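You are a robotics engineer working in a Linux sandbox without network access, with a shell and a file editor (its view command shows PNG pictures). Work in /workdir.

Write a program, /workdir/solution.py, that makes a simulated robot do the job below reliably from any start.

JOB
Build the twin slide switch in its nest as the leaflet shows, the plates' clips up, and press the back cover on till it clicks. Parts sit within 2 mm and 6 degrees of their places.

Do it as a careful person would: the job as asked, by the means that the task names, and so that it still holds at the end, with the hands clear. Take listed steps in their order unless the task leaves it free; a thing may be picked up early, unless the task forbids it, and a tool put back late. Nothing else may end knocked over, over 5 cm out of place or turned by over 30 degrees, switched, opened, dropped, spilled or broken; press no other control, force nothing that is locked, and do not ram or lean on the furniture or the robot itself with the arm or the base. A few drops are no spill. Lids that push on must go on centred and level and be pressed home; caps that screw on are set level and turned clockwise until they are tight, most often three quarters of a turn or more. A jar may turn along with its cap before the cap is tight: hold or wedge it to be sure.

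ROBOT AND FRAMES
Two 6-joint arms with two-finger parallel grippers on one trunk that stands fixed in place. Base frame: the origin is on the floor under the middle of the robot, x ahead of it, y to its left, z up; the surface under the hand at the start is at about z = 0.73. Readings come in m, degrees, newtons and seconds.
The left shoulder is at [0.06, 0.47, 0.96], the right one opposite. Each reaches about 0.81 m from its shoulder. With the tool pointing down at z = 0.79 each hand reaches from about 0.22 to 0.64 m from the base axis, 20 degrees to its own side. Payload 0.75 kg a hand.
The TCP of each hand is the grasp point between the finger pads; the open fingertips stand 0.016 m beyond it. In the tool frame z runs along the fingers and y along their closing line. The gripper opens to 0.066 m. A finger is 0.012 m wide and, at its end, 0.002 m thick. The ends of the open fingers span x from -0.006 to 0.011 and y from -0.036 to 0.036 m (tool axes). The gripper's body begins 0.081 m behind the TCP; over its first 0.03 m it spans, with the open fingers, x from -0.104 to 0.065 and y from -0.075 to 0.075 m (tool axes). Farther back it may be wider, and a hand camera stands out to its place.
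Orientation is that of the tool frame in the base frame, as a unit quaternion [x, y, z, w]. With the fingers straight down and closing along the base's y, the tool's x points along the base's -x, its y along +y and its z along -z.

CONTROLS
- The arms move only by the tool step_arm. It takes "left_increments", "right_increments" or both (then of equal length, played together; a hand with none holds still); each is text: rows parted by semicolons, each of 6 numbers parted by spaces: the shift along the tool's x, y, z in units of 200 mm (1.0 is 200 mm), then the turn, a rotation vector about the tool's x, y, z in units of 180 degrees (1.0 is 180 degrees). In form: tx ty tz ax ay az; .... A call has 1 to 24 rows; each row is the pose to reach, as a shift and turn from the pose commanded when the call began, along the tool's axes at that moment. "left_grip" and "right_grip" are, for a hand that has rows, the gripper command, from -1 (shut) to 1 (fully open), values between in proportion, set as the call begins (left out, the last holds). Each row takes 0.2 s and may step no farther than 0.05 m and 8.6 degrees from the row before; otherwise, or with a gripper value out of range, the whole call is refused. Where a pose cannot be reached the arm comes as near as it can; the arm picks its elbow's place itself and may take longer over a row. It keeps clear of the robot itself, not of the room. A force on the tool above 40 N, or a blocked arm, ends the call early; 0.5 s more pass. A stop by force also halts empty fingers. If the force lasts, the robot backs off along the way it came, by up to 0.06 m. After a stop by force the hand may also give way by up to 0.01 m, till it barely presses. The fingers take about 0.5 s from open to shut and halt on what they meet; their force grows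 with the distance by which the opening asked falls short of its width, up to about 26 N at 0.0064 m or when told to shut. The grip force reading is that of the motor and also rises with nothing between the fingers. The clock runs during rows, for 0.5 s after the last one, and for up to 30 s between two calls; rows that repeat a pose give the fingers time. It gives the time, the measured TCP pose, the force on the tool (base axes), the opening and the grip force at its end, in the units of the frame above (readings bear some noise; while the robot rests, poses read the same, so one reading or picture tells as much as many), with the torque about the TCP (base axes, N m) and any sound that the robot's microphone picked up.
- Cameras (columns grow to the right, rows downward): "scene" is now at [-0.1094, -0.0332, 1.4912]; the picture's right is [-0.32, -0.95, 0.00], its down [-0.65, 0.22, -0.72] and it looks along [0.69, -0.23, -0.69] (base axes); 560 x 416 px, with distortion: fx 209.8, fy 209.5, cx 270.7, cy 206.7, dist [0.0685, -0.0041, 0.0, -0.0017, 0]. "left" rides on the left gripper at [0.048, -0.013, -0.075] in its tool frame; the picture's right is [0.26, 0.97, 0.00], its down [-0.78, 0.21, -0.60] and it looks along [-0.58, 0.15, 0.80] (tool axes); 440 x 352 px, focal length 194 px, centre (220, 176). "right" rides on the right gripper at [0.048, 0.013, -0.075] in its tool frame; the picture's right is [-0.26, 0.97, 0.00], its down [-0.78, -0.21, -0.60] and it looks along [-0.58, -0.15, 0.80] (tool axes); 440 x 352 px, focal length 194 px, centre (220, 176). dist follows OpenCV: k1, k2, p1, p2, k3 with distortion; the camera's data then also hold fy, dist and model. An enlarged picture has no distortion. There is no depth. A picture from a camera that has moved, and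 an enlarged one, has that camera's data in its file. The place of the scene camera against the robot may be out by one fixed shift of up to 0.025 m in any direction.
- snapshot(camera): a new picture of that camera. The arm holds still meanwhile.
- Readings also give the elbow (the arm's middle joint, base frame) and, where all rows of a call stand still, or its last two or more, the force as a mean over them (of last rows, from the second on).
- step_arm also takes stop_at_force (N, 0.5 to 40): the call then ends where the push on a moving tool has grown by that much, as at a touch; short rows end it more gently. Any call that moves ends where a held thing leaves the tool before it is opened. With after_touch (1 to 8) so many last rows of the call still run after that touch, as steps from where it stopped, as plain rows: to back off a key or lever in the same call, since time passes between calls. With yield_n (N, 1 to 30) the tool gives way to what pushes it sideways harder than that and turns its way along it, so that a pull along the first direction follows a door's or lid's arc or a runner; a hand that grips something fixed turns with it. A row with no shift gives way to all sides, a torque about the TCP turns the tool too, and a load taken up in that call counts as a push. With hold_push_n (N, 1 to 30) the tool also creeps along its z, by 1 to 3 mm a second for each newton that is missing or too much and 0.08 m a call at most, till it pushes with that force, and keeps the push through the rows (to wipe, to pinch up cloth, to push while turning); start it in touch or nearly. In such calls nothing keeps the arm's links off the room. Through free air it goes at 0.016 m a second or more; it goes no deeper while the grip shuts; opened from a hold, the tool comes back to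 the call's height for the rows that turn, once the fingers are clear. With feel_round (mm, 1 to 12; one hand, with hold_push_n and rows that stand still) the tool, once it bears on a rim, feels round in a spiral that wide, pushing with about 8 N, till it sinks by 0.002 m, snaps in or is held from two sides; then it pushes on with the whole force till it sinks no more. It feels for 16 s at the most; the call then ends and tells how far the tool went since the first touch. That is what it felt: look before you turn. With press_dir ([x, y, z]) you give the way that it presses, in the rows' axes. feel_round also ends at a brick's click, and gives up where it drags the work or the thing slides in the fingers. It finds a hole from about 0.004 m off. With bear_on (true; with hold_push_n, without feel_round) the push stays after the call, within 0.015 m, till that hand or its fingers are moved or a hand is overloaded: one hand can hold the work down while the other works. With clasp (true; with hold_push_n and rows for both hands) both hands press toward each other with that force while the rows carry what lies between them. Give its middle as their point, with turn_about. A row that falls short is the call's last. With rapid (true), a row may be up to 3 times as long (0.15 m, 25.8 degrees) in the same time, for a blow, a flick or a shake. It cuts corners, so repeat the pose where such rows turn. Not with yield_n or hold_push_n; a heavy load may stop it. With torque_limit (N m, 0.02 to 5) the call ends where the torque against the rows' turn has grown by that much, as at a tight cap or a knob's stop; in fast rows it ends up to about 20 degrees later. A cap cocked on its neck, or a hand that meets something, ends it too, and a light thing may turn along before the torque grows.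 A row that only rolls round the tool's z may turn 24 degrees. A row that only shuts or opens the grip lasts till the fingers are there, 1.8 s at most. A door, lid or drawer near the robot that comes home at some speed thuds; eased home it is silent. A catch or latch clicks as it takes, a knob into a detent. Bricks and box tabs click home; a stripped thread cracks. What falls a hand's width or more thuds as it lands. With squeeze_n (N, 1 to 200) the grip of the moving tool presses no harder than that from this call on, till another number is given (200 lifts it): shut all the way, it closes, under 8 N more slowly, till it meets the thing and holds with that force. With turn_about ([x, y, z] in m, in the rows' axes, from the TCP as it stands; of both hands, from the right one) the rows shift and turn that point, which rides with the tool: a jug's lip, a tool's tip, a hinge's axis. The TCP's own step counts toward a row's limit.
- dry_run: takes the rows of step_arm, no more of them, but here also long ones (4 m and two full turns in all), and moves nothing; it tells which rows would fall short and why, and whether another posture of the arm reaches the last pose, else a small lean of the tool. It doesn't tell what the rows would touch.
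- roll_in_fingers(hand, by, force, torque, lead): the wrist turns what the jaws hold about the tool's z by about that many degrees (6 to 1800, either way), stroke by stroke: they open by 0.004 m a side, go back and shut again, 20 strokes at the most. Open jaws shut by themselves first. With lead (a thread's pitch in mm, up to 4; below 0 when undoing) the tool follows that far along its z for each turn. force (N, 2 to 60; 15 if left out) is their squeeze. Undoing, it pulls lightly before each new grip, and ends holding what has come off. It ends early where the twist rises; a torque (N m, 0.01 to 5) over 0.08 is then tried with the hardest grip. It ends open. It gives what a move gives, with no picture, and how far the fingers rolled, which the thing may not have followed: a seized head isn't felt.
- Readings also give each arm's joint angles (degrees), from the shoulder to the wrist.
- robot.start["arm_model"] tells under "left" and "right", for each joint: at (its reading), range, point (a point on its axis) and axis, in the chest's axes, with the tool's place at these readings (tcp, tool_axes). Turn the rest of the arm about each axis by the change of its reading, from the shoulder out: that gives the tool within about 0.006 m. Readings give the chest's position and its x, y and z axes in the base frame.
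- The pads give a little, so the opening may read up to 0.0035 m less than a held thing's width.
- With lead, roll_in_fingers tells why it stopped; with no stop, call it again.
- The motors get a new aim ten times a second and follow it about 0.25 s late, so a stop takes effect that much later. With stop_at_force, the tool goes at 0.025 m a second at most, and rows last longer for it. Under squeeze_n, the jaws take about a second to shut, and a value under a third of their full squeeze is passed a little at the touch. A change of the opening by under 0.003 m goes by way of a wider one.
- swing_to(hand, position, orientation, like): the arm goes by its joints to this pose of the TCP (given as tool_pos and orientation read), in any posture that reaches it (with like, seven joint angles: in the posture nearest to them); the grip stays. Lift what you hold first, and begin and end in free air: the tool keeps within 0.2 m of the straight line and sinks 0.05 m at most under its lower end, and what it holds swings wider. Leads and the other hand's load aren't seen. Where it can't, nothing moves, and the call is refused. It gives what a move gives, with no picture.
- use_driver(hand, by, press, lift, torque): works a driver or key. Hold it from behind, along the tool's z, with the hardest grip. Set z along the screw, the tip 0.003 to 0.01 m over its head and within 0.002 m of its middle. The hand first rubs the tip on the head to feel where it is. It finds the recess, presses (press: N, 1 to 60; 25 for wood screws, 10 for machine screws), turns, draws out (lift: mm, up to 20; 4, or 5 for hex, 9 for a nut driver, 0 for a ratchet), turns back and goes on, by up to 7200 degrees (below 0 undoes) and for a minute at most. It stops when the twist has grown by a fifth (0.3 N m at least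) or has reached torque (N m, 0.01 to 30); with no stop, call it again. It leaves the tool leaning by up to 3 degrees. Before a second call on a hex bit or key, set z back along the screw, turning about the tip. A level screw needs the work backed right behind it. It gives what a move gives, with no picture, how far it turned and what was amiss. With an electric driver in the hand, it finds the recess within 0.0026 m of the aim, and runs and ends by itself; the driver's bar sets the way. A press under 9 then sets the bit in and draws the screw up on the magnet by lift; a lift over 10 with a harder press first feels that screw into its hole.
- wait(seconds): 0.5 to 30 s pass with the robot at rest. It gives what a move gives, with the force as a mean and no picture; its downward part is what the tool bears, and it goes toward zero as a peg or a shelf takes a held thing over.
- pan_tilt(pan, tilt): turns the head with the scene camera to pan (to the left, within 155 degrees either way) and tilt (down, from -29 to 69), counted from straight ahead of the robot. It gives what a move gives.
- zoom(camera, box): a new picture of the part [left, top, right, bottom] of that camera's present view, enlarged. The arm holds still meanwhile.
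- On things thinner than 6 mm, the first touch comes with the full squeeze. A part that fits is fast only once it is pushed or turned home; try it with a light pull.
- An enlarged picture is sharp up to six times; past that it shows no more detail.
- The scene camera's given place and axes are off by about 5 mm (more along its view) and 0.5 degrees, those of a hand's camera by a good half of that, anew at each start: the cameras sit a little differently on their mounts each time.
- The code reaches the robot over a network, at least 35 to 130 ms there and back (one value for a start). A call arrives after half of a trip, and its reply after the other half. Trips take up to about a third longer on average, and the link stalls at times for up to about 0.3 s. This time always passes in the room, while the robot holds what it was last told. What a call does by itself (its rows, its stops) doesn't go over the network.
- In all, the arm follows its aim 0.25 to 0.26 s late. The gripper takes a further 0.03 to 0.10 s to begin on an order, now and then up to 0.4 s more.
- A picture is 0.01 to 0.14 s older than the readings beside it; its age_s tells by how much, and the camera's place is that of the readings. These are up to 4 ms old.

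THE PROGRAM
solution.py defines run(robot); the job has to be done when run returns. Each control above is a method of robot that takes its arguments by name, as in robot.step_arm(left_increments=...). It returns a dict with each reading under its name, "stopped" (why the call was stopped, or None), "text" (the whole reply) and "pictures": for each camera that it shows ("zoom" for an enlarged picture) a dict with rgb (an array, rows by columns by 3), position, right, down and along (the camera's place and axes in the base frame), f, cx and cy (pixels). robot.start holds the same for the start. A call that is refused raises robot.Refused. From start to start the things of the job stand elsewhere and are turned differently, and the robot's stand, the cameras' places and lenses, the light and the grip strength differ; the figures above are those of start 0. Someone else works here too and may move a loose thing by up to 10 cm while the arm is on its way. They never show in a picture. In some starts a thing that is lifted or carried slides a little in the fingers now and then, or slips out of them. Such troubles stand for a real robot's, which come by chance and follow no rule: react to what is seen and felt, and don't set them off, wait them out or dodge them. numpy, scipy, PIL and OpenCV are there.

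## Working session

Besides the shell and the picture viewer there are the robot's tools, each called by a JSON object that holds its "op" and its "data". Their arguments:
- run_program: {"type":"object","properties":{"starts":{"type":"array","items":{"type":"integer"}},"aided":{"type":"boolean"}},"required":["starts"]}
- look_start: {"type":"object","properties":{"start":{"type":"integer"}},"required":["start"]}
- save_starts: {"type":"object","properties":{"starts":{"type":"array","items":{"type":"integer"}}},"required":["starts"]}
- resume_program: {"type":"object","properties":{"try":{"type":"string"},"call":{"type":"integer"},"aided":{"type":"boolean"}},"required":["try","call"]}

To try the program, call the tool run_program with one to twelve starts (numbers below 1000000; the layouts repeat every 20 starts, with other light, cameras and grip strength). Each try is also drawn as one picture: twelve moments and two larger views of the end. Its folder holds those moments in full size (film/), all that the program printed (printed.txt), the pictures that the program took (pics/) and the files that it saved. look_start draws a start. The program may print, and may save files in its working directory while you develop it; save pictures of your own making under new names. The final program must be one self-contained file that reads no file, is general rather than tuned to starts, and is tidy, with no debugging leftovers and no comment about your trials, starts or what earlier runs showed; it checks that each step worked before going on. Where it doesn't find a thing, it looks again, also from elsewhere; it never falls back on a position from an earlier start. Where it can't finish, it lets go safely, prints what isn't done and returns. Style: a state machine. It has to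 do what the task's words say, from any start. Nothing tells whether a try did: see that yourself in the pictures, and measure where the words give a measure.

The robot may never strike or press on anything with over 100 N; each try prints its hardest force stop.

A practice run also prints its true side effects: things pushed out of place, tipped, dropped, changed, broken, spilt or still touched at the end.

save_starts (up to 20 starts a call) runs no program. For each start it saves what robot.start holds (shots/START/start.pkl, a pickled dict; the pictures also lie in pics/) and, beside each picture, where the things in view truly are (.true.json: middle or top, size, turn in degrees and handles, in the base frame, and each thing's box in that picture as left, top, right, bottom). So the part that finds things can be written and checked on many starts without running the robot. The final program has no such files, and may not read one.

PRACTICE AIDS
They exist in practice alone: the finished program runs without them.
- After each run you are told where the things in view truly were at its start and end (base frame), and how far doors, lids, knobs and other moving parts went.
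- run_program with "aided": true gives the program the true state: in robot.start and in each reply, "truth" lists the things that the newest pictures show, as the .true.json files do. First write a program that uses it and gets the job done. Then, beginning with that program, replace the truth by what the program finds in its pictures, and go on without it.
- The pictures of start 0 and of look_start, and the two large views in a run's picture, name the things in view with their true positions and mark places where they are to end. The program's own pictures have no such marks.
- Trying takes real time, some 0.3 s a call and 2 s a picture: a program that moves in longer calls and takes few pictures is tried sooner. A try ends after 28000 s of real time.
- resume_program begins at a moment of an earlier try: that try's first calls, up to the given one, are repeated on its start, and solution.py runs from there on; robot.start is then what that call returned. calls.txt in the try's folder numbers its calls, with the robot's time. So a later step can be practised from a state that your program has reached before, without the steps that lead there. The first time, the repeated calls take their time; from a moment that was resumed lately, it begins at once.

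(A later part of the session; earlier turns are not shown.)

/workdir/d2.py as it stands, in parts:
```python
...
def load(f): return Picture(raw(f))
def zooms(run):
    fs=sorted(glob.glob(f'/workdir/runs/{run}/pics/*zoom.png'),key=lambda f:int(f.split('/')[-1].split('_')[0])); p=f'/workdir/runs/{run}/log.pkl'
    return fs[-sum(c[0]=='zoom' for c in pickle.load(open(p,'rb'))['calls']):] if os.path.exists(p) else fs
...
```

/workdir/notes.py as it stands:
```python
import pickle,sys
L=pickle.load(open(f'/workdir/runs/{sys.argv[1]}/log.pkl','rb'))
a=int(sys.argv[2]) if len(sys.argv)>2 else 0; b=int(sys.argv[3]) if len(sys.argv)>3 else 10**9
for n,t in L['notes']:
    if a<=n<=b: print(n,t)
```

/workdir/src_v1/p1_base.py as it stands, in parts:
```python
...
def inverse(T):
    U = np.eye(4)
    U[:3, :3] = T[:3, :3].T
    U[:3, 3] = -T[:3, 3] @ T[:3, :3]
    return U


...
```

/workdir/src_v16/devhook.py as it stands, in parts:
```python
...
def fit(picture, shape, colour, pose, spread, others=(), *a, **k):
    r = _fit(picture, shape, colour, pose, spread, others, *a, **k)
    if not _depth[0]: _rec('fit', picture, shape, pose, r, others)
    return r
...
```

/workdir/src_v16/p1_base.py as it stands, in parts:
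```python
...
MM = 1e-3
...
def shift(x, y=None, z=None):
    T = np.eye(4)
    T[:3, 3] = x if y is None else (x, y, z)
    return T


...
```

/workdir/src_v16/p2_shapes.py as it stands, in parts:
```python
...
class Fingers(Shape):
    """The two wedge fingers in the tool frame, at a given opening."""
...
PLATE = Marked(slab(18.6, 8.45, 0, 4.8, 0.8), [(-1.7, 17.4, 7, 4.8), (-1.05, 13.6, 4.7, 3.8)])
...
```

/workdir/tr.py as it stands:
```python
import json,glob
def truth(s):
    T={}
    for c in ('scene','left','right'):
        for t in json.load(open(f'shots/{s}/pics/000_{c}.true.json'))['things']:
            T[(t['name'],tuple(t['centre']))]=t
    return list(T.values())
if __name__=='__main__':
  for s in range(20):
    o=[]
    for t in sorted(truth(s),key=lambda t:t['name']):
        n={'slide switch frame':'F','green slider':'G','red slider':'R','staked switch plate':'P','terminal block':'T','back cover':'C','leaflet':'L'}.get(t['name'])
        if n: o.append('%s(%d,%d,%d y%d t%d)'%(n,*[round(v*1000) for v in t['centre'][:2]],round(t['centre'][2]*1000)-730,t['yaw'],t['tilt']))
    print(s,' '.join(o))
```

```bash
cd /workdir && cat t_frame.py; ls runs | cut -c1-3 | uniq -c | tail -12; ls runs/046_start125018 runs/045_start123108 runs/043_start111000 2>&1 | head -30; python3 drift.py $(ls runs | grep -E '^04[356]_') | sed 's/ c-\?[0-9.]*//g' | cut -c1-260
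```

```text
from d2 import *
import copy
def sh(n): return Fingers(n[1]) if isinstance(n,tuple) else globals()[n]
def data(pat='runs/04[35]_*/log.pkl'):
    for f in sorted(glob.glob(pat)):
        run=f.split('/')[1]; L=pickle.load(open(f,'rb'))
        Zs=dict(zip([n for n,c in enumerate(L['calls']) if c[0]=='zoom'],zooms(run)))
        cov=[x for c in L['calls'][::-1] for x in c[2].get('truth',[]) if 'frame' in x['name']]
        y0=round((cov[0]['centre'][1]*1e3+80)/50)*50-80
        by={}; ST={}
        for r in L['fits']: by.setdefault(r['tag'],{})[(str(r['shape']),r['kind'])]=r
        for n,t in L['notes']:
            if t[0]!=' ': st=t.split()[0]
            if t.startswith('  part '): part=t.split()[1]
            if t.startswith('  frame q'): ST[n]=(part.replace('red','slider').replace('green','slider'),st)
        for n,d in by.items():
            if n not in ST: continue
            r=d['FRAME','fit']; t=[x for x in L['calls'][n][2].get('truth',[]) if 'frame' in x['name']]
            if not t: continue
            pic=load(Zs[n]); pic.pose=r['cam']; c=np.array(t[0]['centre'])*1e3
            yield run,n,ST[n],pic,r['start'],[(sh(k),T) for k,T in r['others']],np.array([y0-c[1],c[0]-490]),d
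def sub(shape,keep):
    s=copy.copy(shape); s.face=s
    for a in ('point','along','u','v','outward','convex','rounding'): setattr(s,a,getattr(shape,a)[keep])
    return s
P=np.abs(FRAME.point/MM)
WALLS=sub(FRAME,(P[:,0]<29)&(P[:,1]<31))
sp=(0.6,0.6,0.05,0.05,0.05,0.8)
def multi(pic,shape,mid,oth,reach,d=.7,sp=sp):
    return max((fit(pic,shape,'dark',mid@shift(x*MM,y*MM,0),sp,oth,reach,mid) for x,y in product((-d,0,d),repeat=2)),key=QUALITY)
def report(R,names):
    for key in sorted({r[0] for r in R})+[None]:
        A=np.array([r[1] for r in R if key in(None,r[0])])
        print('%-26s %3d'%(key,len(A)),' '.join('%s %s'%(n,np.sqrt(np.maximum(((A[:,k+1]-A[:,0])**2).mean(0)-1/12,0))) for k,n in enumerate(names)))
if __name__=='__main__':
    R=[]
    for run,n,st,pic,mid,oth,t,d in data():
        fs=[Sighting(mid),fit(pic,FRAME,'dark',mid,sp,oth,1.3),fit(pic,WALLS,'dark',mid,sp,oth,1.3),multi(pic,FRAME,mid,oth,.8),multi(pic,WALLS,mid,oth,.8)]
        R.append((st,[t]+[apply(inverse(mid),f.pose[:3,3])[:2]/MM for f in fs]))
    report(R,['zero','now','walls','mF','mW'])
     12 035
     12 036
     12 037
     12 038
     12 039
      4 040
      8 041
      4 042
     12 043
     12 044
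     12 045
     12 046
runs/043_start111000:
calls.txt
film
film.png
log.pkl
pics
printed.txt
solution.py

runs/045_start123108:
calls.txt
film
film.png
log.pkl
pics
printed.txt
solution.py

runs/046_start125018:
calls.txt
film
film.png
log.pkl
pics
printed.txt
solution.py
start111000 |gresl(-1.6)| Pf=0 F=1 Pf=2 w-0.8 F=0 Pf=0 F=1 Pf=1 |swipl(-0.5)| F=0 Pn=-2 F=1 Pn=0 w0.7 F=0 Pn=-1 F=1 Pn=0 F=0 |swipl(0.6)| |terbl(0.4)| |terbl(0.3)| F=1 F=0 Pf=0 Pf=1 |bacco(-0.1)| PRESS
start111101 |gresl(1.5)| Pf=-1 Pf=-2 F=0 w1.0 Pf=-1 F=-1 |swipl(0.5)| Pn=1 Pn=2 F=0 Pf=0 Pn=0 w-0.4 |swipl(-0.1)| Pf=-1 |terbl(-0.2)| Pf=0 |terbl(-0.5)| |bacco(-0.1)| PRESS
start111202 |gresl(1.5)| Pf=-3 Pf=0 w-0.1 Pf=-1 Pf=0 |swipl(0.4)| Pf=-1 F=-1 F=0 Pn=-1 w0.7 Pn=-2 Pn=0 |swipl(0.1)| |terbl(0.1)| |terbl(0.3)| o1 F=1 Pf=0 F=0 |bacco(0.5)| PRESS Pf=-1 Pf=0 Pf=-1
start111304 |gresl(-1.4)| Pf=2 Pf=3 F=-1 Pf=2 w0.0 Pf=1 F=0 Pf=0 Pf=-1 |swipl(0.7)| Pn=-2 Pf=0 Pn=-1 Pf=-1 Pn=1 w0.4 Pn=-1 Pn=1 Pf=0 Pn=0 Pn=-1 Pf=-1 |swipl(0.8)| F=-1 Pn=1 w-0.1 Pn=0 F=0 Pn=-1 |swipl(0.3)| Pf=0 Pn=0 |terbl(0.3)| F=1 |terbl(-0.6)| F=0 F=1 F=0 
start111405 |gresl(1.0)| Pf=-1 Pf=-2 Pf=1 w0.4 Pf=0 Pf=1 |swipl(-1.0)| w-0.7 Pf=0 |swipl(-0.1)| Pn=2 Pf=-1 Pn=3 w-0.5 F=-1 Pn=1 F=0 Pf=0 Pn=3 w-1.3 Pn=2 F=1 Pn=0 w0.2 F=0 Pn=1 Pf=-1 Pf=0 Pn=0 |swipl(0.0)| Pf=-1 |terbl(-0.0)| |terbl(-0.6)| F=-1 Pn=-1 F=0 Pn=0 F
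start111506 |gresl(0.0)| Pf=-1 Pf=-2 F=1 Pf=0 w0.6 Pf=-1 F=0 Pf=0 Pf=1 F=1 F=0 |swipl(-0.5)| Pn=0 Pn=2 w-0.1 Pn=0 Pn=1 Pf=0 |swipl(-0.7)| |terbl(0.3)| |terbl(-0.2)| Pf=1 Pf=0 Pf=1 |bacco(0.0)| PRESS
start111607 |gresl(1.9)| w1.6 w-0.1 w-0.1 F=-1 F=0 Pf=-1 |swipl(0.7)| Pn=2 F=-1 F=1 Pf=0 w-1.3 Pn=1 |swipl(-0.1)| F=0 F=1 |terbl(1.2)| F=0 |terbl(-0.3)| F=1 F=0 |bacco(0.7)| PRESS F=1 F=0 F=-1 Pn=0 Pf=-1 PRESS F=1 Pn=1 Pf=0 F=0 Pn=0 Pf=-1 Pf=0
start111709 |gresl(0.4)| Pf=-2 Pf=-3 Pf=1 w-1.3 F=1 F=0 Pf=0 Pf=-1 F=1 Pf=0 Pf=1 |swipl(-0.3)| Pn=2 F=0 Pf=0 Pn=1 Pn=0 F=1 Pn=2 w-0.7 F=0 Pn=1 Pn=0 |swipl(0.3)| |terbl(-0.6)| |terbl(-0.4)| Pn=-1 |bacco(0.0)| PRESS
start111812 |gresl(0.5)| Pf=0 F=0 Pf=1 Pf=2 w-1.0 Pf=0 Pf=1 F=1 |swipl(-0.5)| F=0 F=1 Pn=-1 Pn=0 F=-1 Pf=0 w0.7 Pn=-1 |swipl(0.6)| F=0 |terbl(-0.4)| |terbl(0.1)| F=-1 F=0 |bacco(-0.2)| PRESS
start111913 |gresl(0.1)| Pf=-1 w0.7 Pf=0 |swipl(0.4)| Pn=0 F=-1 Pn=-1 Pf=-1 w0.0 F=0 Pn=0 Pf=0 Pn=-1 |swipl(0.4)| Pf=-1 F=1 Pn=0 Pf=0 F=0 |terbl(-1.5)| |terbl(-0.2)| Pn=-1 Pn=0 Pn=-1 Pf=-1 Pf=0 |bacco(0.7)| PRESS F=-1 Pf=-1 F=0 F=-1
start112016 |gresl(-1.9)| F=0 Pf=1 F=-1 w-0.8 Pf=0 F=0 |swipl(0.3)| Pn=-1 Pn=2 w-0.2 Pn=0 Pn=-1 |swipl(0.3)| |terbl(0.1)| |terbl(0.2)| F=-1 Pf=-1 F=0 Pf=0 Pn=0 |bacco(-0.0)| PRESS Pn=-1 F=-1 Pf=-1 Pf=0
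start112118 |gresl(0.4)| Pf=-4 F=0 Pf=0 w0.7 Pf=-1 Pf=0 Pf=-1 Pf=1 Pf=-1 Pf=0 Pf=1 |swipl(-0.9)| Pf=0 w0.1 Pf=-1 Pf=0 Pf=-3 Pf=-2 Pf=0 |swipl(0.2)| Pn=0 w-0.5 Pn=1 |swipl(-0.1)| Pn=0 Pf=-1 |terbl(-0.6)| |terbl(0.0)| Pf=0 Pn=1 |bacco(-0.7)| PRESS PRESS Pf=-1 Pn
start122006 |gresl(-1.3)| Pf=0 F=0 w0.4 F=1 Pf=1 |swipl(-0.3)| Pn=-1 Pn=-2 F=0 Pn=1 w-0.0 F=1 Pn=0 Pn=1 |swipl(-0.4)| |terbl(-0.3)| |terbl(0.0)| F=0 Pf=0 F=1 Pf=1 |bacco(0.6)| PRESS F=0 Pf=0 PRESS F=1 F=0 PRESS F=1 Pf=1 F=0 Pf=0
start122113 |gresl(0.1)| Pf=-2 F=0 Pf=-1 w0.8 Pf=0 |swipl(-0.1)| Pn=0 Pn=-1 Pn=1 w0.2 F=-1 Pn=0 Pn=-1 |swipl(0.5)| F=0 F=-1 Pf=-1 |terbl(-0.7)| |terbl(-0.4)| F=0 Pf=0 Pn=0 F=1 F=0 |bacco(0.5)| PRESS Pn=-1
start122217 |gresl(-1.0)| Pf=-1 Pf=-3 Pf=2 w-0.4 Pf=1 Pf=0 |swipl(0.1)| F=-1 Pf=-1 F=1 Pn=3 Pf=1 w-1.1 F=0 Pn=1 Pf=0 F=-1 Pn=0 Pf=-1 |swipl(-0.1)| F=0 Pf=0 |terbl(-0.8)| F=1 Pn=1 Pf=1 |terbl(0.9)| F=0 o1 F=1 Pf=0 F=0 Pn=0 |bacco(-0.4)| PRESS Pn=1 Pn=0 Pn=1 F=1
start122311 |gresl(2.3)| Pf=2 F=-1 Pf=1 F=0 Pf=-1 w2.0 F=1 Pf=-2 F=0 Pf=0 w-0.2 |swipl(-0.4)| Pn=1 Pn=0 w0.6 Pn=-1 Pn=0 |swipl(-0.2)| |terbl(-0.1)| |terbl(-0.4)| Pn=-1 Pf=-1 Pn=0 Pf=0 |bacco(0.5)| PRESS F=-1 Pn=-1 Pf=-1 PRESS F=0 Pn=0 Pf=0
start122407 |gresl(0.2)| Pf=-2 Pf=-3 F=0 Pf=1 w-0.4 Pf=0 |swipl(-0.4)| Pn=0 F=1 Pn=1 Pf=1 w0.3 F=0 Pn=0 Pf=0 |swipl(0.5)| Pn=-1 |terbl(-0.9)| |terbl(0.2)| |bacco(-0.3)| PRESS
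start122501 |gresl(-0.8)| Pf=0 F=-1 Pf=-1 w1.0 F=0 Pf=0 |swipl(0.0)| Pn=0 F=-1 Pn=1 w-0.2 Pf=-1 F=0 Pf=0 Pn=-1 F=-1 Pf=-1 |swipl(0.8)| Pf=0 F=0 Pf=1 Pn=0 w-0.5 |swipl(-0.1)| |terbl(-0.9)| |terbl(-0.6)| Pf=0 |bacco(-0.2)| PRESS Pf=1 Pf=0
start122609 |gresl(0.2)| Pf=-1 Pf=-2 Pf=0 w0.2 |swipl(0.2)|
start122715 |gresl(-0.6)| Pf=-2 Pf=-1 Pf=1 Pf=2 w-1.0 Pf=1 Pf=0 |swipl(-0.3)| Pn=-2 Pn=1 Pf=1 w-0.2 Pn=0 Pn=1 |swipl(-0.8)| Pn=0 Pf=0 w-0.1 Pn=1 Pf=1 |swipl(-0.4)| Pf=0 |terbl(0.5)| |terbl(-0.9)| F=-1 Pn=0 Pf=-1 |bacco(-1.3)| PRESS F=0 Pn=1 Pf=1 Pf=0 Pf=1 Pf=0
start122819 |gresl(-0.8)| Pf=2 F=-1 Pf=1 w0.9 Pf=-1 Pf=0 Pf=-1 |swipl(0.6)| Pn=0 w0.2 |swipl(0.2)| |terbl(0.4)| Pn=-1 |terbl(0.0)| |bacco(-0.1)| PRESS F=1 Pn=0 Pf=0 F=0 F=1 Pn=1 F=0 Pn=0 PRESS F=1 Pn=1 F=0 Pn=0 Pf=-1 F=-1 Pn=-1 F=0 Pn=0 Pf=0
start122902 |gresl(1.8)| Pf=0 Pf=1 F=1 Pf=2 F=0 w-0.4 Pf=1 Pf=2 w-0.7 Pf=1 w-0.2 Pf=0 |swipl(-0.7)| F=-1 F=0 Pf=2 w-0.3 Pf=1 Pf=0 F=-1 Pf=-1 Pf=-2 F=0 Pf=0 Pf=-1 |swipl(0.1)| Pf=0 Pn=-2 Pn=-1 w-0.2 Pn=0 |swipl(-0.4)| |terbl(0.2)| Pn=1 |terbl(-0.5)| o1 F=1 Pn=2
start123004 |gresl(-1.9)| F=0 Pf=-2 Pf=-1 Pf=0 F=-1 Pf=2 w0.2 Pf=-1 |swipl(0.5)| Pn=-2 F=0 Pf=0 Pn=-1 Pn=0 F=-1 Pf=-1 w0.6 F=0 Pn=-1 Pf=0 Pn=0 Pn=-1 |swipl(0.9)| Pn=3 w-0.1 Pn=0 |swipl(-0.0)| Pn=1 |terbl(-0.0)| |terbl(0.6)| Pn=0 F=-1 Pf=-1 Pf=0 F=0 |bacco(-0.4
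start123108 |gresl(-1.7)| F=-1 F=0 Pf=0 w0.5 F=1 Pf=-1 F=0 |swipl(0.6)| Pn=2 Pn=0 w1.1 Pf=-2 F=-1 Pn=-1 |swipl(0.2)| |terbl(-0.1)| F=0 Pn=0 |terbl(-0.0)| Pf=-1 F=1 Pn=1 Pn=0 |bacco(0.5)| PRESS Pn=1 F=0 Pf=-2 Pn=0 F=-1 Pn=-1 F=0 PRESS Pn=0
start122609 |gresl(0.4)| Pf=-2 Pf=2 w-1.4 Pf=1 Pf=0 w0.3 Pf=-1 Pf=0 Pf=1 |swipl(-0.2)| Pn=0 Pn=1 Pn=-1 Pf=0 F=1 Pn=1 Pf=1 w0.7 F=0 Pn=0 F=1 F=0 |swipl(-0.5)| Pf=0 |terbl(-0.8)| Pf=1 F=1 o1 F=0 Pf=0 |terbl(-0.0)| Pn=-1 F=-1 F=0 Pn=0 Pf=1 |bacco(0.3)| PRESS
start124000 |gresl(-0.2)| Pf=-2 Pf=0 Pf=1 Pf=2 w-0.9 F=-1 Pf=1 F=0 Pf=-2 Pf=1 Pf=0 Pf=-1 Pf=0 Pf=-2 |swipl(1.9)| Pf=0 w1.3 Pf=-2 Pf=0 |swipl(0.2)| Pn=0 w1.2 F=1 Pn=-1 Pf=1 F=0 Pn=0 Pf=0 Pn=1 |swipl(-0.4)| Pn=0 Pf=-1 |terbl(0.7)| |terbl(0.2)| Pf=0 F=-1 Pf=-1 |b
start124101 |gresl(0.7)| Pf=2 Pf=1 Pf=0 w0.1 |swipl(-0.2)| Pn=1 F=-1 Pn=0 F=1 Pf=1 Pn=3 w-1.1 Pn=0 |swipl(-0.2)| F=0 |terbl(-0.1)| |terbl(-0.5)| F=1 Pn=1 F=0 Pf=0 Pn=0 Pf=1 |bacco(0.7)| PRESS F=1 Pn=1 Pn=0 F=0 Pf=0
start124202 |gresl(0.6)| Pf=1 F=1 Pf=2 F=0 Pf=1 w-0.4 Pf=0 |swipl(-0.3)| Pn=0 Pn=2 Pf=1 w-0.5 Pn=1 Pn=-1 Pn=1 Pn=0 Pf=0 |swipl(-0.4)| |terbl(-0.4)| Pn=1 |terbl(0.2)| F=-1 Pn=0 |bacco(-0.6)| PRESS F=0 Pn=1
start124304 |gresl(-0.4)| Pf=2 F=-1 w0.2 Pf=-1 |swipl(0.2)| Pn=-1 F=0 Pn=1 Pf=0 Pn=0 w0.5 F=-1 Pn=-1 Pf=-1 F=0 Pn=0 Pf=0 Pn=-1 |swipl(0.8)| Pn=3 Pf=1 w0.1 Pn=0 Pn=1 Pn=0 Pf=0 Pn=1 Pf=1 Pf=0 |swipl(-1.0)| F=-1 Pn=2 w0.9 Pn=-1 Pf=-1 |swipl(0.8)| F=0 |terbl(0.9)|
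start124405 |gresl(0.3)| F=0 w-2.2 w-0.8 Pf=0 Pf=1 w0.2 Pf=-1 |swipl(1.2)| Pf=2 w0.1 Pf=0 F=1 F=0 |swipl(-0.6)| Pn=1 F=1 Pn=2 F=-1 Pf=-1 w-1.2 Pn=1 Pn=0 |swipl(-0.5)| |terbl(-0.2)| |terbl(-1.0)| F=0 Pf=0 F=-1 Pf=-1 |bacco(-0.5)| PRESS F=0 Pf=0 F=-1 Pf=-1 F=0 P
start124506 |gresl(0.1)| Pf=0 Pf=-2 w0.6 Pf=-1 |swipl(1.3)| Pf=0 Pf=1 w-0.2 |swipl(-0.9)| w0.9 Pf=-1 Pf=0 |swipl(0.3)| Pn=0 Pn=-1 Pn=0 w-0.6 Pn=1 Pn=-1 Pn=0 Pf=-1 Pn=1 |swipl(-0.7)| Pn=0 Pn=3 Pf=0 w0.3 Pn=0 Pf=-1 |swipl(0.4)| |terbl(0.0)| |terbl(0.2)| Pf=0 |ba
start124607 |gresl(-0.4)| F=-1 F=1 Pf=0 w-0.1 F=0 |swipl(0.3)| Pf=-1 F=1 w1.3 Pf=2 w-1.6 F=0 Pf=0 w0.1 Pf=-2 Pf=-1 |swipl(0.6)| Pn=0 Pn=1 w-0.3 Pn=0 Pn=-1 Pn=0 Pf=0 |swipl(0.1)| |terbl(-0.4)| Pn=-1 Pf=-1 |terbl(1.1)| Pf=0 Pf=-1 |bacco(-0.1)| PRESS F=-1 F=0
start124711 |gresl(1.0)| Pf=1 Pf=-1 w0.8 Pf=0 |swipl(0.2)| Pn=1 Pn=0 Pn=2 w-0.5 Pn=1 Pn=0 |swipl(0.0)| |terbl(-0.5)| |terbl(-0.0)| F=1 F=0 |bacco(-0.3)| PRESS Pn=-1 Pn=0
start124812 |gresl(2.4)| Pf=0 F=1 Pf=1 F=0 Pf=3 w-0.8 Pf=1 Pf=0 |swipl(-0.7)| F=-1 Pf=2 w-1.4 Pf=1 Pf=0 w1.1 Pf=-1 Pf=0 Pf=-1 |swipl(0.0)| Pn=0 w0.9 Pn=-2 Pn=0 F=0 Pn=-1 |swipl(0.5)| |terbl(0.3)| F=1 Pf=0 Pn=0 Pn=1 F=0 Pn=0 |terbl(-0.8)| Pn=-1 Pf=-1 Pn=0 F=-1 
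start124916 |gresl(0.8)| Pf=1 Pf=2 F=-1 w-1.2 Pf=1 Pf=-2 Pf=-1 |swipl(-0.1)| Pf=0 Pn=1 Pf=-1 Pn=0 w0.5 Pn=-1 Pf=0 Pn=0 Pf=-1 Pn=1 |swipl(-1.2)| Pn=-1 w-0.3 Pn=0 F=0 Pf=0 Pn=1 Pn=0 |swipl(-0.6)| Pn=1 |terbl(0.1)| Pn=0 |terbl(0.1)| Pn=1 F=-1 Pf=-1 Pn=0 |bacco(0.
start125018 |gresl(-0.0)| Pf=-3 F=-1 Pf=-4 F=1 Pf=1 w0.2 F=0 Pf=0 |swipl(0.2)| Pn=1 Pn=0 Pf=-1 Pn=-1 Pn=2 w-0.4 Pn=1 F=-1 Pf=-2 Pn=0 F=0 Pf=-1 |swipl(-0.2)| |terbl(-0.7)| |terbl(-0.2)| Pn=1 |bacco(0.6)| PRESS F=-1 Pf=-2 Pn=0 F=0 Pf=-1 F=-1 Pf=-2 F=0 F=-1
```

```bash
cd /workdir && sed -n 1,110p src/p5_plan.py
```

```text
# ---------------------------------------------------------------- kinds of things and their grasps

# Where to grip, in a part's frame (mm): the closing line, the width there, the point that the fingers
# aim at, the height that their tips may reach and how far past that point they may go, the range of leans
# (degrees, counted toward the camera's side), a cost, and whether the part can be seated when it is held like this.
Hold = namedtuple('Hold', 'closing width aim floor depth leans cost final', defaults=(0, False))


class Kind:
    """A kind of thing: its looks, a table of grasps, and the ways it lies as a rule or after a fall (degrees)."""

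    def __init__(self, name, shape, colour, holds=(), tilts=((0, 0),), overturns=()):
        self.name, self.shape, self.colour = name, shape, colour
        poses = [self.grounded(turn(np.r_[tilt, 0] * DEG) @ shift(-shape.centre), 0) for tilt in (*tilts, *overturns)]
        self.rests, self.upsets = poses[:len(tilts)], poses[len(tilts):]
        self.askew = [self.grounded(turn(16 * DEG * axis) @ self.rests[0], 0) for axis in (X, -X, Y, -Y)]
        grasps = []
        for hold in holds:
            for lean, flip in product(np.arange(hold.leans[0], hold.leans[1] + 1, 5) * DEG, (1, -1)):
                along = np.cross(flip * hold.closing, Z) * np.sin(lean) - Z * np.cos(lean)
                room = abs(hold.aim[2] - hold.floor) * MM - Fingers.HALF_WIDTH * abs(np.sin(lean))
                depth = min(room / abs(along[2]) if abs(along[2]) > 0.51 else np.inf, hold.depth * MM)
                pose = shift(np.array(hold.aim) * MM + depth * along)
                pose[:3, :3] = np.array([np.cross(flip * hold.closing, along), flip * hold.closing, along]).T
                grasps.append((pose @ shift(-Fingers.TIP), hold.width * MM, hold.cost, hold.final))
        if grasps:
            self.grasps, self.widths, self.costs, self.finals = map(np.array, zip(*grasps))

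    def bottom(self, pose):
        return apply(pose, self.shape.corners)[..., 2].min()

    def grounded(self, pose, height):
        """The pose, raised or lowered till the lowest corner has this height."""
        return above(pose, height - self.bottom(pose))

    def lying(self, spot, rests, step=15):
        """Poses at a spot, for each way of lying and each heading."""
        return [shift(spot) @ turn(heading * DEG * Z) @ rest for rest in rests
                for heading in range(0, 180 if rest[2, 2] > 0.99 and self.shape is not PLATE else 360, step)]

    def levelled(self, pose):
        """The pose, turned into the nearest way of lying if there is one within a few degrees."""
        ups = [(rest @ flip)[2, :3] for rest in self.rests + self.upsets for flip in (np.eye(4), HALF_TURN)]
        up = pose[:3, :3] @ max(ups, key=lambda u: u @ pose[2, :3])
        return turn(np.cross(up, Z), apply(pose, self.shape.centre)) @ pose if up[2] > np.cos(9 * DEG) else pose


class Thing:
    """A thing on the map. Its slack says how far off its pose may be (mm, degrees).
    Its mishaps are the poses of the tool in which it was missed or lost."""

    def __init__(self, kind, pose):
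        self.kind, self.pose, self.mishaps = kind, pose, []
        self.slack = np.array([6, 6, 0.7, 0.4, 0.4, 3])

    @property
    def centre(self):
        return apply(self.pose, self.kind.shape.centre)

    @property
    def body(self):
        return self.kind.shape, self.pose


FRAME_HOLDS = (Hold(X, 54, (0, 0, 14), 7, 7, (-45, 45), final=True),
               *(Hold(Y, 58.6, (x, 0, 14), 7, 7, (-45, 45), 3) for x in (-19.5, 19.5)),
               Hold(X, 58.6, (0, 0, 1.8), 12, 5, (125, 235), 3))
SLIDER_HOLDS = (Hold(Y, 16.8, (0, 0, 22), 15.5, 6, (-80, 80), final=True),
                Hold(Y, 16.8, (0, 0, 25), 17.5, 6, (-30, 30), 2, final=True),
                Hold(X, 42, (0, 0, 19), 13, 3, (-140, 140), 1))
PLATE_HOLDS = (Hold(Y, 16.9, (0, 0, 10.5), 0.3, 12, (-20, 35), final=True),
               Hold(Y, 16.9, (0, 0, 11.5), 0.3, 12, (-35, -25), 1, final=True),
               *(Hold(Y, 16.9, (0, 0, 2.4), 0.3, 2.1, leans, 3) for leans in ((-55, -40), (40, 55))),
               Hold(X, 37.2, (0, 0, 2.4), 0.3, 2.1, (-55, 55), 1),
               Hold(X, 37.2, (0, 0, 2.4), 4.5, 2.1, (125, 235), 1),
               Hold(Y, 16.9, (0, 0, -5.7), 4.5, 12, (160, 215), 1))
TERMINAL_HOLDS = (Hold(Y, 16.8, (0, 0, 5), 1, 4, (-45, 45), final=True),
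                  Hold(X, 46.8, (0, 0, 4.2), 1, 3, (-100, 100), 1))
COVER_HOLDS = (Hold(X, 58.6, (0, 0, 17), 11, 6, (5, 45), final=True),
               Hold(X, 58.6, (0, 0, 17), 11, 6, (-45, 0)), Hold(Y, 63.4, (0, 0, 17), 11, 6, (-45, 45), 12),
               Hold(X, 58.6, (0, 0, 8), 14, 6, (125, 235), 1))
TRAVEL = 3.1 * MM  # of a slider, to either side
POCKET_PLAY = np.array([1, 0.75, 0]) * MM  # of the frame in the nest, to either side
SLIDER_TILTS = ((0, 0), (0, 40), (75, 0), (90, 0), (180, 0))
THE_NEST = Kind('nest', NEST, 'pale')
THE_RACK = Kind('rack', RACK, 'brown')
THE_HOLDER = Kind('holder', HOLDER, 'brown')
THE_FRAME = Kind('frame', FRAME, 'dark', FRAME_HOLDS, overturns=((98, 0), (0, 98), (180, 0)))
RED_SLIDER = Kind('red slider', SLIDER, 'red', SLIDER_HOLDS, SLIDER_TILTS, ((0, 90),))
GREEN_SLIDER = Kind('green slider', SLIDER, 'green', SLIDER_HOLDS, SLIDER_TILTS, ((0, 90),))
A_PLATE = Kind('switch plate', PLATE, 'pale', PLATE_HOLDS, ((0, 0), (40, 0), (-40, 0)),
               ((90, 0), (0, 90), (0, -90), (180, 0)))
A_TERMINAL = Kind('terminal block', TERMINAL, 'brown', TERMINAL_HOLDS, ((0, 0), (90, 0)), ((129, 0), (0, 90)))
THE_COVER = Kind('back cover', COVER, 'pale', COVER_HOLDS, overturns=((90, 0), (0, 90), (180, 0)))

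# The leaflet's steps, in mm: each part's seat across the nest and over its foot; the heights at which the part
# enters and is let go; how much higher than that it need not be lowered further, and is still sure to be in;
# how far it may lie off its seat along the channels; how far a fault must move its edges to be believed; and how
# often it may be rubbed round on a rim. The nest's y points away from the robot, and a plate's x toward its clip.
Step = namedtuple('Step', 'kind across height entry release stop margin play notice rubs', defaults=(5,))
STEPS = (Step(THE_FRAME, 0, 15.8, 18.8, 15.8, 0.7, 1.8, 2, 0.65),
         Step(RED_SLIDER, 18, 5.6, 22.4, 15.5, -3, 1.8, 4, 1.2),
         Step(GREEN_SLIDER, -18, 5.6, 22.4, 15.5, -3, 1.8, 4, 1.2),
         Step(A_PLATE, 18, 27.6, 36.4, 27.6, 0.7, 4.5, 0.65, 0.15),
         Step(A_PLATE, -18, 27.6, 36.4, 27.6, 0.7, 4.5, 0.65, 0.15),
         Step(A_TERMINAL, 18, 33, 36.4, 33, 1.3, 1.8, 2, 0.65, 2),
         Step(A_TERMINAL, -18, 33, 36.4, 33, 1.3, 1.8, 2, 0.65, 2),
         Step(THE_COVER, 0, 21.4, 36.4, 22, 0.1, 4.5, np.inf, 0.65))
```

```bash
cd /workdir && cat > a_.py <<'E'
import pickle,numpy as np,sys
L=pickle.load(open('runs/046_start125018/log.pkl','rb'))
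zs=[i for i,c in enumerate(L['calls']) if c[0]=='zoom']
for i in zs[-1:]:
    print(i,L['calls'][i][1])
    for x in L['calls'][i][2]['truth']: print(x)
E
python3 a_.py; cat d2.py; cat b_.py | head -60; python3 notes.py 046_start125018 295 448 | grep -v "sink miss\|bias\|learn\|swing end\|lower_to\|near " | cut -c1-170 | grep "frame q\|SEATED\|COVER\|CENTRE\|PRESS\|HEARD"
```

```text
446 {'camera': 'left', 'box': [151, 4, 354, 166]}
{'name': 'slide switch frame', 'centre': [0.49, 0.069, 0.756], 'size': [0.059, 0.063, 0.021], 'yaw': 90.0, 'tilt': 0, 'foot_top_z': [0.746, 0.767]}
{'name': 'green slider', 'centre': [0.472, 0.07, 0.748], 'size': [0.042, 0.017, 0.025], 'yaw': -90.0, 'tilt': 0, 'foot_top_z': [0.736, 0.761]}
{'name': 'red slider', 'centre': [0.509, 0.068, 0.748], 'size': [0.042, 0.017, 0.025], 'yaw': -90.0, 'tilt': 0, 'foot_top_z': [0.736, 0.761]}
{'name': 'staked switch plate', 'centre': [0.508, 0.068, 0.76], 'size': [0.037, 0.017, 0.005], 'yaw': -90.0, 'tilt': 0, 'foot_top_z': [0.758, 0.763]}
{'name': 'terminal block', 'centre': [0.508, 0.069, 0.772], 'size': [0.047, 0.017, 0.018], 'yaw': -90.0, 'tilt': 0, 'foot_top_z': [0.763, 0.781]}
{'name': 'staked switch plate', 'centre': [0.472, 0.07, 0.76], 'size': [0.037, 0.017, 0.005], 'yaw': -90.0, 'tilt': 0, 'foot_top_z': [0.758, 0.763]}
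{'name': 'terminal block', 'centre': [0.473, 0.07, 0.772], 'size': [0.047, 0.017, 0.018], 'yaw': -90.0, 'tilt': 0, 'foot_top_z': [0.763, 0.781]}
{'name': 'back cover', 'centre': [0.49, 0.069, 0.763], 'size': [0.059, 0.063, 0.025], 'yaw': -90.0, 'tilt': 0, 'foot_top_z': [0.75, 0.775]}
{'name': 'leaflet', 'centre': [0.693, 0.18, 0.863], 'size': [0.42, 0.193, 0.265], 'yaw': -93.0, 'tilt': 0, 'foot_top_z': [0.73, 0.995]}
{'name': 'die spring', 'centre': [0.46, -0.645, 0.752], 'size': [0.024, 0.024, 0.044], 'yaw': -90.0, 'tilt': 0, 'foot_top_z': [0.73, 0.774]}
{'name': 'die spring', 'centre': [0.46, -0.71, 0.752], 'size': [0.024, 0.024, 0.044], 'yaw': -90.0, 'tilt': 0, 'foot_top_z': [0.73, 0.774]}
{'name': 'guide pillar', 'centre': [0.65, -0.29, 0.78], 'size': [0.012, 0.012, 0.092], 'yaw': -90.0, 'tilt': 0, 'foot_top_z': [0.734, 0.826]}
{'name': 'nest insert', 'centre': [0.465, -0.345, 0.737], 'size': [0.068, 0.044, 0.014], 'yaw': -94.0, 'tilt': 0, 'foot_top_z': [0.73, 0.744]}
{'name': 'guide pillar', 'centre': [0.65, -0.33, 0.78], 'size': [0.012, 0.012, 0.092], 'yaw': -90.0, 'tilt': 0, 'foot_top_z': [0.734, 0.826]}
import os
def dbg(*a): pass
for _f in ('p1_base','p2_shapes','p3_vision','p4_arm','p5_plan','p6_job'):
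    if os.path.exists(f'/workdir/src/{_f}.py'): exec(compile(open(f'/workdir/src/{_f}.py').read(),_f,'exec'))
import json,glob,pickle,time,sys
from PIL import Image
np.set_printoptions(precision=2, suppress=True, linewidth=200)
def raw(f):
    p=json.load(open(f[:-4]+'.json')); p['rgb']=np.array(Image.open(f).convert('RGB')); return p
def load(f): return Picture(raw(f))
def zooms(run):
    fs=sorted(glob.glob(f'/workdir/runs/{run}/pics/*zoom.png'),key=lambda f:int(f.split('/')[-1].split('_')[0])); p=f'/workdir/runs/{run}/log.pkl'
    return fs[-sum(c[0]=='zoom' for c in pickle.load(open(p,'rb'))['calls']):] if os.path.exists(p) else fs
class Stub:
    def __init__(s,run):
        s.L=pickle.load(open(f'/workdir/runs/{run}/log.pkl','rb')); s.start=dict(s.L['calls'][0][2],pictures={c:raw(f'/workdir/runs/{run}/pics/000_{c}.png') for c in('left','right','scene')})
def draw(pic,items,scale=1.0,gain=1.3,text='',others=()):
    im=cv2.resize((255*(pic.rgb/255.)**(1/gain)).astype(np.uint8),None,fx=scale,fy=scale,interpolation=cv2.INTER_CUBIC)
    for k,(sh,T) in enumerate(items):
        P,E,w,_=edges_in_view(pic,sh,T,[o for j,o in enumerate(items) if j!=k]+list(others))
        for p,ww in zip(pic.pixels(apply(T,P)),w):
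            cv2.circle(im,tuple((((p+.5)*scale-.5)*16).astype(int)),10,[(255,0,255),(255,255,0),(0,80,255)][k%3] if ww==1 else (0,255,255),-1,cv2.LINE_AA,4)
    cv2.putText(im,text,(3,14),0,.45,(0,0,0),3); cv2.putText(im,text,(3,14),0,.45,(255,255,255),1)
    return im
def sheet(ims,cols=3,out='/tmp/m.png'):
    h=max(i.shape[0] for i in ims); w=max(i.shape[1] for i in ims)
    M=np.zeros((h*((len(ims)+cols-1)//cols),w*cols,3),np.uint8)
    for k,i in enumerate(ims): M[k//cols*h:k//cols*h+i.shape[0],k%cols*w:k%cols*w+i.shape[1]]=i
    Image.fromarray(M).save(out)
def tint(pic):
    cols={'green':(0,255,0),'red':(255,0,0),'brown':(200,130,0),'dark':(0,0,255),'pale':(255,255,255),'mat':(0,70,40)}
    return np.clip(sum(pic.colour(k)[...,None]*np.array(c) for k,c in cols.items()),0,255).astype(np.uint8)
exec(open('/workdir/tr.py').read().split('if __name')[0])
def trace(*a): pass
import pickle,numpy as np,cv2
from PIL import Image
D=pickle.load(open('/tmp/fr.pkl','rb')); shifts=np.arange(-3,3.01,.1)
def groups(d):
    p,al,w=d['pts'],d['al'],d['w']; ax=np.abs(p[:,0]); vert=np.abs(al[:,2])>.5
    return {'ribend vert out':(abs(ax-12.5)<1)&vert&(w==1),'ribend top out':(abs(ax-12.5)<1)&~vert&(p[:,2]>15)&(w==1),'ribend top in':(abs(ax-12.5)<1)&~vert&(p[:,2]>15)&(w<1),
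      'wall top outer':(abs(ax-26.8)<.7)&~vert&(p[:,2]>15)&(w==1),'wall top outer(face seen)':(abs(ax-26.8)<.7)&~vert&(p[:,2]>15)&(w<1),'wall top inner out':(abs(ax-24.4)<.7)&~vert&(p[:,2]>15)&(w==1),'wall top inner':(abs(ax-24.4)<.7)&~vert&(p[:,2]>15)&(w<1),
      'flange':(ax>29)&~vert&(p[:,2]>3),'wall foot in':(abs(ax-24.2)<.2)&~vert&(p[:,2]<5),'wall vert':(ax>24)&(ax<27.5)&vert&(w==1)}
if __name__=='__main__':
  ims=[]
  for g in groups(D[0]):
    rows=[];rs=[]
    for d in D:
        k=groups(d)[g]
        for side in (-1,1):
            kk=k&(d['pts'][:,0]*side>0)
            if kk.sum()<3: continue
            u=np.arange(-2,2.01,.1)
            rows.append(np.interp(d['t'][0]+side*u,shifts,np.sqrt(d['con'][kk].astype(float)).mean(0)))
            rs.append(np.interp(d['t'][0]+side*u,shifts,np.tanh(d['sgn'][kk].astype(float)/10).mean(0)))
    im=np.full((300,410,3),255,np.uint8); cv2.line(im,(200,0),(200,300),(200,200,200)); cv2.line(im,(0,150),(410,150),(200,200,200))
    for r in rows[::8]: cv2.polylines(im,[np.c_[np.arange(41)*10,300-r*35].astype(np.int32)],False,(190,190,240),1,cv2.LINE_AA)
    if rows:
        cv2.polylines(im,[np.c_[np.arange(41)*10,300-np.mean(rows,0)*35].astype(np.int32)],False,(0,0,200),2,cv2.LINE_AA)
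        cv2.polylines(im,[np.c_[np.arange(41)*10,150-np.mean(rs,0)*150].astype(np.int32)],False,(200,0,0),2,cv2.LINE_AA)
    cv2.putText(im,'%s %d'%(g,len(rows)),(3,14),0,.5,(0,0,0),1); ims.append(im)
  ims+=[ims[0]*0]*2
  Image.fromarray(np.vstack([np.hstack(ims[k:k+4]) for k in (0,4,8)])).save('/tmp/m.png')
295   CENTRE off 0.5
296   CENTRE off 0.2
300   frame q 0.71 [-0.04 -0.5  15.8  -0.   -0.   -0.11]
300   SEATED switch plate q 0.82 [-0.24  0.01 -0.    0.   -0.01 -0.33]
316   frame q 0.67 [ 0.03 -0.24 15.8   0.    0.   -0.35]
322   frame q 0.69 [ 0.01 -0.29 15.8   0.    0.   -0.3 ]
330   frame q 0.63 [-0.02  0.2  15.8  -0.    0.   -0.36]
330   SEATED terminal block q 0.69 [-0.72 -0.7   0.02  0.    0.   -0.26]
349   frame q 0.84 [ 0.17  0.37 15.8  -0.   -0.   -0.37]
355   frame q 0.78 [ 0.14  0.53 15.8  -0.   -0.   -0.4 ]
363   frame q 0.70 [ 0.12  0.4  15.8  -0.   -0.   -0.38]
363   SEATED terminal block q 0.61 [-0.23 -0.43  0.03 -0.01  0.01 -0.16]
407   frame q 0.64 [ 0.08 -0.11 15.8  -0.    0.   -0.2 ]
413   frame q 0.67 [ 0.04 -0.22 15.8  -0.    0.   -0.12]
425   frame q 0.11 [ 0.03 -0.34 15.8  -0.    0.   -0.04]
425   SEATED back cover q 0.90 [ 0.57  0.45  0.12  0.21  0.02 -0.01]
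426 CHECK_COVER t=704
428   COVER q 0.88 [-0.58  0.62  0.39]
428 PRESS t=705
432   HEARD snap
432   PRESS landed [-0.54  0.02 -0.42 -0.01  0.01  0.  ]
432   CENTRE off 0.8
433   CENTRE off 0.8
434   CENTRE off 0.6
435   CENTRE off 0.9
436   CENTRE off -0.5
437   CENTRE off 0.8
438   CENTRE off -0.3
439   PRESS 4 [ 0.  0.  0.  0.  0. -0.] [-0.09, 0.29, 9.64]
440   PRESS 8 [-0.2   0.3  -0.    0.07  0.09  0.1 ] [-1.23, 1.96, 13.08]
441   PRESS 12 [-0.1   0.39 -0.2   0.03  0.09  0.12] [8.17, -6.01, 20.72]
444 CHECK_COVER t=751
446   COVER q 0.87 [ 0.17 -0.45 -0.61]
```

```bash
cd /workdir && export OMP_NUM_THREADS=1 OPENBLAS_NUM_THREADS=1 && cat > t_both.py <<'E'
from d2 import *
import re
def sh(n): return Fingers(n[1]) if isinstance(n,tuple) else globals()[n]
def series(L):
    cov=[x for c in L['calls'][::-1] for x in c[2].get('truth',[]) if 'frame' in x['name']]
    y0=round((cov[0]['centre'][1]*1e3+80)/50)*50-80
    S={k:np.full((len(L['calls']),2),np.nan) for k in ('F','Sf','Sn','Pf','Pn')}
    for i,c in enumerate(L['calls']):
        for x in c[2].get('truth',[]):
            p=np.round(np.array(x['centre'])*1e3); k=[w for w in('frame','slider','plate') if w in x['name'] and 'punch' not in x['name']]
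            if not k or abs(p[1]-y0)>12 or abs(p[0]-490)>28 or p[2]>762: continue
            x0=490 if k[0]=='frame' else 508 if p[0]>490 else 472
            S[k[0][0].upper()+('' if x0==490 else 'f' if x0>490 else 'n')][i]=(y0-p[1],p[0]-x0)
    return S
def runs(pat='runs/04[356]_*/log.pkl'):
    for f in sorted(glob.glob(pat)):
        run=f.split('/')[1]; L=pickle.load(open(f,'rb'))
        if not any(t.startswith('FINISH') for n,t in L['notes']): continue
        Zs=dict(zip([n for n,c in enumerate(L['calls']) if c[0]=='zoom'],zooms(run)))
        yield run,L,Zs
if __name__=='__main__':
  R=[]
  for run,L,Zs in runs():
    S=series(L)
    seat=[(n,t) for n,t in L['notes'] if t.startswith('  SEATED')]
    pl=[n for n,t in seat if 'plate' in t]
    fits={}
    for r in L['fits']: fits[r['tag'],str(r['shape']),r['kind']]=r
    n2=pl[-1]
    n1=[n for n in pl if (inverse(fits[n,'FRAME','fit']['start'])@fits[n,'PLATE','measure']['pose'])[1,3]>0][-1]
    def rel(n,T):
        r=fits[n,'FRAME','fit']; eye=r['cam'][:3,3]; c=r['pose'][:3,3]+.01*Z
        slant=(c-eye)/(eye-c)[2]*(1,1,0)
        return (inverse(shift(.9*MM*slant)@r['pose'])@T)[0,3]/MM
    m1=rel(n1,fits[n1,'PLATE','measure']['pose']); m2=rel(n2,fits[n2,'PLATE','measure']['pose'])
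    r=fits[n2,'PLATE','measure']; pic=load(Zs[n2]); pic.pose=r['cam']
    oth=[(sh(k),T) for k,T in r['others'] if k!='PLATE']+[(PLATE,r['pose'])]
    f=fit(pic,PLATE,'pale',fits[n2,'FRAME','fit']['pose']@shift(0,.018,.0118),(2,2,.5,.5,.5,3),oth,2.0)
    m12=rel(n2,f.pose)
    t=[np.nanmean((S[k]-S['F'])[n2:,0]) for k in ('Pf','Sf','Pn','Sn')]
    t1=np.nanmean((S['Pf']-S['F'])[n1-3:n1+20,0])
    end=[S[k][~np.isnan(S[k][:,0])][-1] for k in ('F','Sf','Sn')]
    R.append([m1,m12,m2]+t)
    print(run[9:],'Pf m1 %5.2f (t %4.1f) again %5.2f q%.2f s%.2f | later Pf %5.2f Sf %5.2f || Pn m %5.2f | Pn %5.2f Sn %5.2f'%(m1,t1,m12,f.quality,f.seen,t[0],t[1],m2,t[2],t[3]),*[e.astype(int) for e in end])
  R=np.array(R); print('rms',np.sqrt(np.nanmean(R**2,0)),'mean',np.nanmean(R,0)); print(np.corrcoef(R.T))
E
python3 t_both.py
```

```text
111000 Pf m1 -0.48 (t  0.0) again -0.56 q0.88 s0.77 | later Pf -0.98 Sf -0.99 || Pn m  0.70 | Pn  0.01 Sn  0.79 [0 0] [-1  1] [0 0]
111101 Pf m1  0.55 (t  0.0) again  0.21 q0.78 s0.57 | later Pf  0.24 Sf -0.02 || Pn m -0.41 | Pn  0.00 Sn -0.03 [0 0] [0 0] [0 0]
111202 Pf m1  0.47 (t  0.0) again  0.72 q0.84 s0.72 | later Pf  0.86 Sf  0.01 || Pn m  0.21 | Pn  0.01 Sn -0.11 [0 0] [ 0 -1] [0 0]
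111304 Pf m1  0.44 (t  1.0) again  0.89 q0.80 s0.74 | later Pf  0.40 Sf  0.43 || Pn m  0.68 | Pn  0.49 Sn  1.00 [0 0] [0 0] [ 1 -1]
111405 Pf m1  0.03 (t  0.0) again  0.71 q0.85 s0.43 | later Pf  0.72 Sf  0.51 || Pn m -0.09 | Pn  0.01 Sn -0.49 [0 0] [ 1 -1] [0 0]
111506 Pf m1 -0.36 (t -1.0) again -0.39 q0.87 s0.72 | later Pf -0.14 Sf -0.16 || Pn m -1.07 | Pn -1.00 Sn -1.07 [0 0] [-1 -1] [-2 -1]
111607 Pf m1  0.64 (t  1.0) again  0.43 q0.81 s0.76 | later Pf  0.63 Sf  0.65 || Pn m -0.50 | Pn -0.32 Sn -0.37 [0 0] [0 0] [-1 -1]
111709 Pf m1 -0.10 (t  0.0) again -0.02 q0.84 s0.69 | later Pf  0.00 Sf -0.02 || Pn m -0.00 | Pn  0.18 Sn  0.05 [0 0] [0 0] [1 0]
111812 Pf m1 -0.62 (t  0.0) again -0.29 q0.83 s0.66 | later Pf -0.22 Sf -0.22 || Pn m  0.86 | Pn  0.78 Sn  0.81 [0 0] [0 0] [ 1 -1]
111913 Pf m1  0.58 (t  0.0) again  0.54 q0.82 s0.73 | later Pf  0.03 Sf  1.01 || Pn m  0.64 | Pn  0.32 Sn  0.01 [1 0] [2 1] [1 0]
112016 Pf m1  0.12 (t  0.0) again  0.15 q0.83 s0.86 | later Pf -0.05 Sf  0.01 || Pn m  0.58 | Pn  0.83 Sn  0.01 [1 0] [ 1 -1] [ 1 -1]
112118 Pf m1  0.32 (t  0.0) again  0.21 q0.76 s0.80 | later Pf  0.65 Sf  0.57 || Pn m -0.46 | Pn -0.38 Sn -0.43 [0 0] [0 0] [-1 -1]
122006 Pf m1 -0.27 (t  0.0) again -0.46 q0.81 s0.86 | later Pf  0.00 Sf  0.80 || Pn m -0.39 | Pn  0.00 Sn -0.14 [0 0] [0 0] [ 0 -1]
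122113 Pf m1 -0.06 (t  0.0) again -0.19 q0.85 s0.78 | later Pf -0.17 Sf -0.80 || Pn m  0.46 | Pn  0.10 Sn  0.02 [ 0 -1] [ 0 -1] [0 0]
122217 Pf m1  0.07 (t  0.0) again  0.39 q0.89 s0.72 | later Pf  0.08 Sf -0.19 || Pn m -0.14 | Pn -0.26 Sn -0.29 [ 0 -1] [0 0] [-1 -1]
122311 Pf m1 -0.45 (t  0.0) again -0.07 q0.70 s0.84 | later Pf  0.02 Sf  0.00 || Pn m -0.20 | Pn  0.02 Sn  0.02 [0 0] [0 0] [ 0 -1]
122407 Pf m1 -0.41 (t  0.0) again -0.24 q0.87 s0.69 | later Pf  0.00 Sf  0.00 || Pn m  0.50 | Pn  0.66 Sn  0.62 [0 0] [0 0] [ 1 -1]
122501 Pf m1  0.04 (t  0.0) again -0.83 q0.77 s0.87 | later Pf -0.86 Sf -1.01 || Pn m -0.09 | Pn  0.00 Sn -0.24 [0 0] [-1 -1] [ 0 -1]
122715 Pf m1 -0.30 (t -0.0) again -0.31 q0.85 s0.69 | later Pf -0.26 Sf -0.05 || Pn m -0.36 | Pn -1.00 Sn -1.00 [0 0] [ 0 -1] [-1  0]
122819 Pf m1  0.61 (t  0.0) again  0.74 q0.90 s0.68 | later Pf  0.03 Sf  0.09 || Pn m  0.19 | Pn -0.59 Sn  0.02 [0 0] [1 0] [0 0]
122902 Pf m1  0.13 (t  1.0) again  0.10 q0.86 s0.74 | later Pf -0.02 Sf -0.02 || Pn m -0.38 | Pn -0.82 Sn -0.67 [0 0] [0 1] [-1  0]
123004 Pf m1  0.45 (t  0.0) again  0.06 q0.83 s0.78 | later Pf -0.08 Sf  0.19 || Pn m -0.02 | Pn -0.64 Sn  0.11 [0 0] [1 0] [ 0 -1]
123108 Pf m1  0.60 (t  1.0) again  1.48 q0.83 s0.44 | later Pf  1.60 Sf  1.60 || Pn m  0.24 | Pn  0.12 Sn  0.17 [0 0] [2 0] [0 0]
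122609 Pf m1 -0.23 (t -1.0) again -1.26 q0.83 s0.80 | later Pf -0.45 Sf -0.99 || Pn m -0.45 | Pn  0.02 Sn -0.01 [0 0] [-1  0] [0 0]
124000 Pf m1  0.23 (t  0.0) again  0.13 q0.87 s0.81 | later Pf  0.51 Sf -0.13 || Pn m -0.43 | Pn -0.35 Sn -0.35 [0 0] [0 0] [0 0]
124101 Pf m1 -0.20 (t  0.0) again -0.22 q0.82 s0.65 | later Pf -0.75 Sf -0.82 || Pn m -0.17 | Pn  0.16 Sn -0.75 [0 0] [-1  0] [0 0]
124202 Pf m1 -0.35 (t  0.0) again  0.08 q0.84 s0.73 | later Pf -0.08 Sf -0.08 || Pn m -0.41 | Pn -0.51 Sn -0.51 [0 0] [0 0] [-1  0]
124304 Pf m1  0.18 (t  0.0) again  0.39 q0.78 s0.80 | later Pf  0.65 Sf  0.66 || Pn m  0.83 | Pn  0.74 Sn  0.65 [0 0] [0 1] [0 0]
124405 Pf m1 -0.57 (t  0.0) again  0.29 q0.82 s0.44 | later Pf  0.04 Sf -0.88 || Pn m -0.49 | Pn -0.82 Sn -0.64 [ 0 -1] [0 0] [ 1 -1]
124506 Pf m1  0.26 (t  0.0) again  0.63 q0.86 s0.75 | later Pf  0.83 Sf  0.83 || Pn m  0.42 | Pn  0.00 Sn  0.00 [0 0] [0 0] [ 0 -1]
124607 Pf m1  0.61 (t  1.0) again  0.44 q0.74 s0.75 | later Pf  0.32 Sf  0.28 || Pn m  0.08 | Pn  0.23 Sn  0.96 [0 0] [1 1] [1 0]
124711 Pf m1  0.18 (t  0.0) again -0.09 q0.70 s0.57 | later Pf  0.01 Sf  0.02 || Pn m  0.01 | Pn  0.02 Sn  0.10 [0 1] [0 0] [1 0]
124812 Pf m1  0.02 (t  0.0) again  0.29 q0.79 s0.88 | later Pf  0.51 Sf  0.55 || Pn m  0.50 | Pn  0.43 Sn  0.55 [1 0] [1 0] [ 1 -1]
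124916 Pf m1 -0.03 (t  0.0) again  0.13 q0.80 s0.78 | later Pf  0.01 Sf  0.49 || Pn m -0.60 | Pn -0.56 Sn -0.22 [0 0] [0 0] [0 0]
125018 Pf m1  0.16 (t  0.0) again  1.11 q0.80 s0.69 | later Pf  1.01 Sf  1.81 || Pn m -0.24 | Pn -0.19 Sn -0.19 [1 0] [2 1] [0 0]
rms [0.38 0.55 0.47 0.54 0.67 0.48 0.51] mean [ 0.06  0.15  0.    0.15  0.12 -0.07 -0.05]
[[1.   0.63 0.11 0.55 0.51 0.05 0.16]
 [0.63 1.   0.21 0.83 0.73 0.06 0.13]
 [0.11 0.21 1.   0.06 0.1  0.78 0.78]
 [0.55 0.83 0.06 1.   0.8  0.09 0.09]
 [0.51 0.73 0.1  0.8  1.   0.11 0.12]
 [0.05 0.06 0.78 0.09 0.11 1.   0.74]
 [0.16 0.13 0.78 0.09 0.12 0.74 1.  ]]
```

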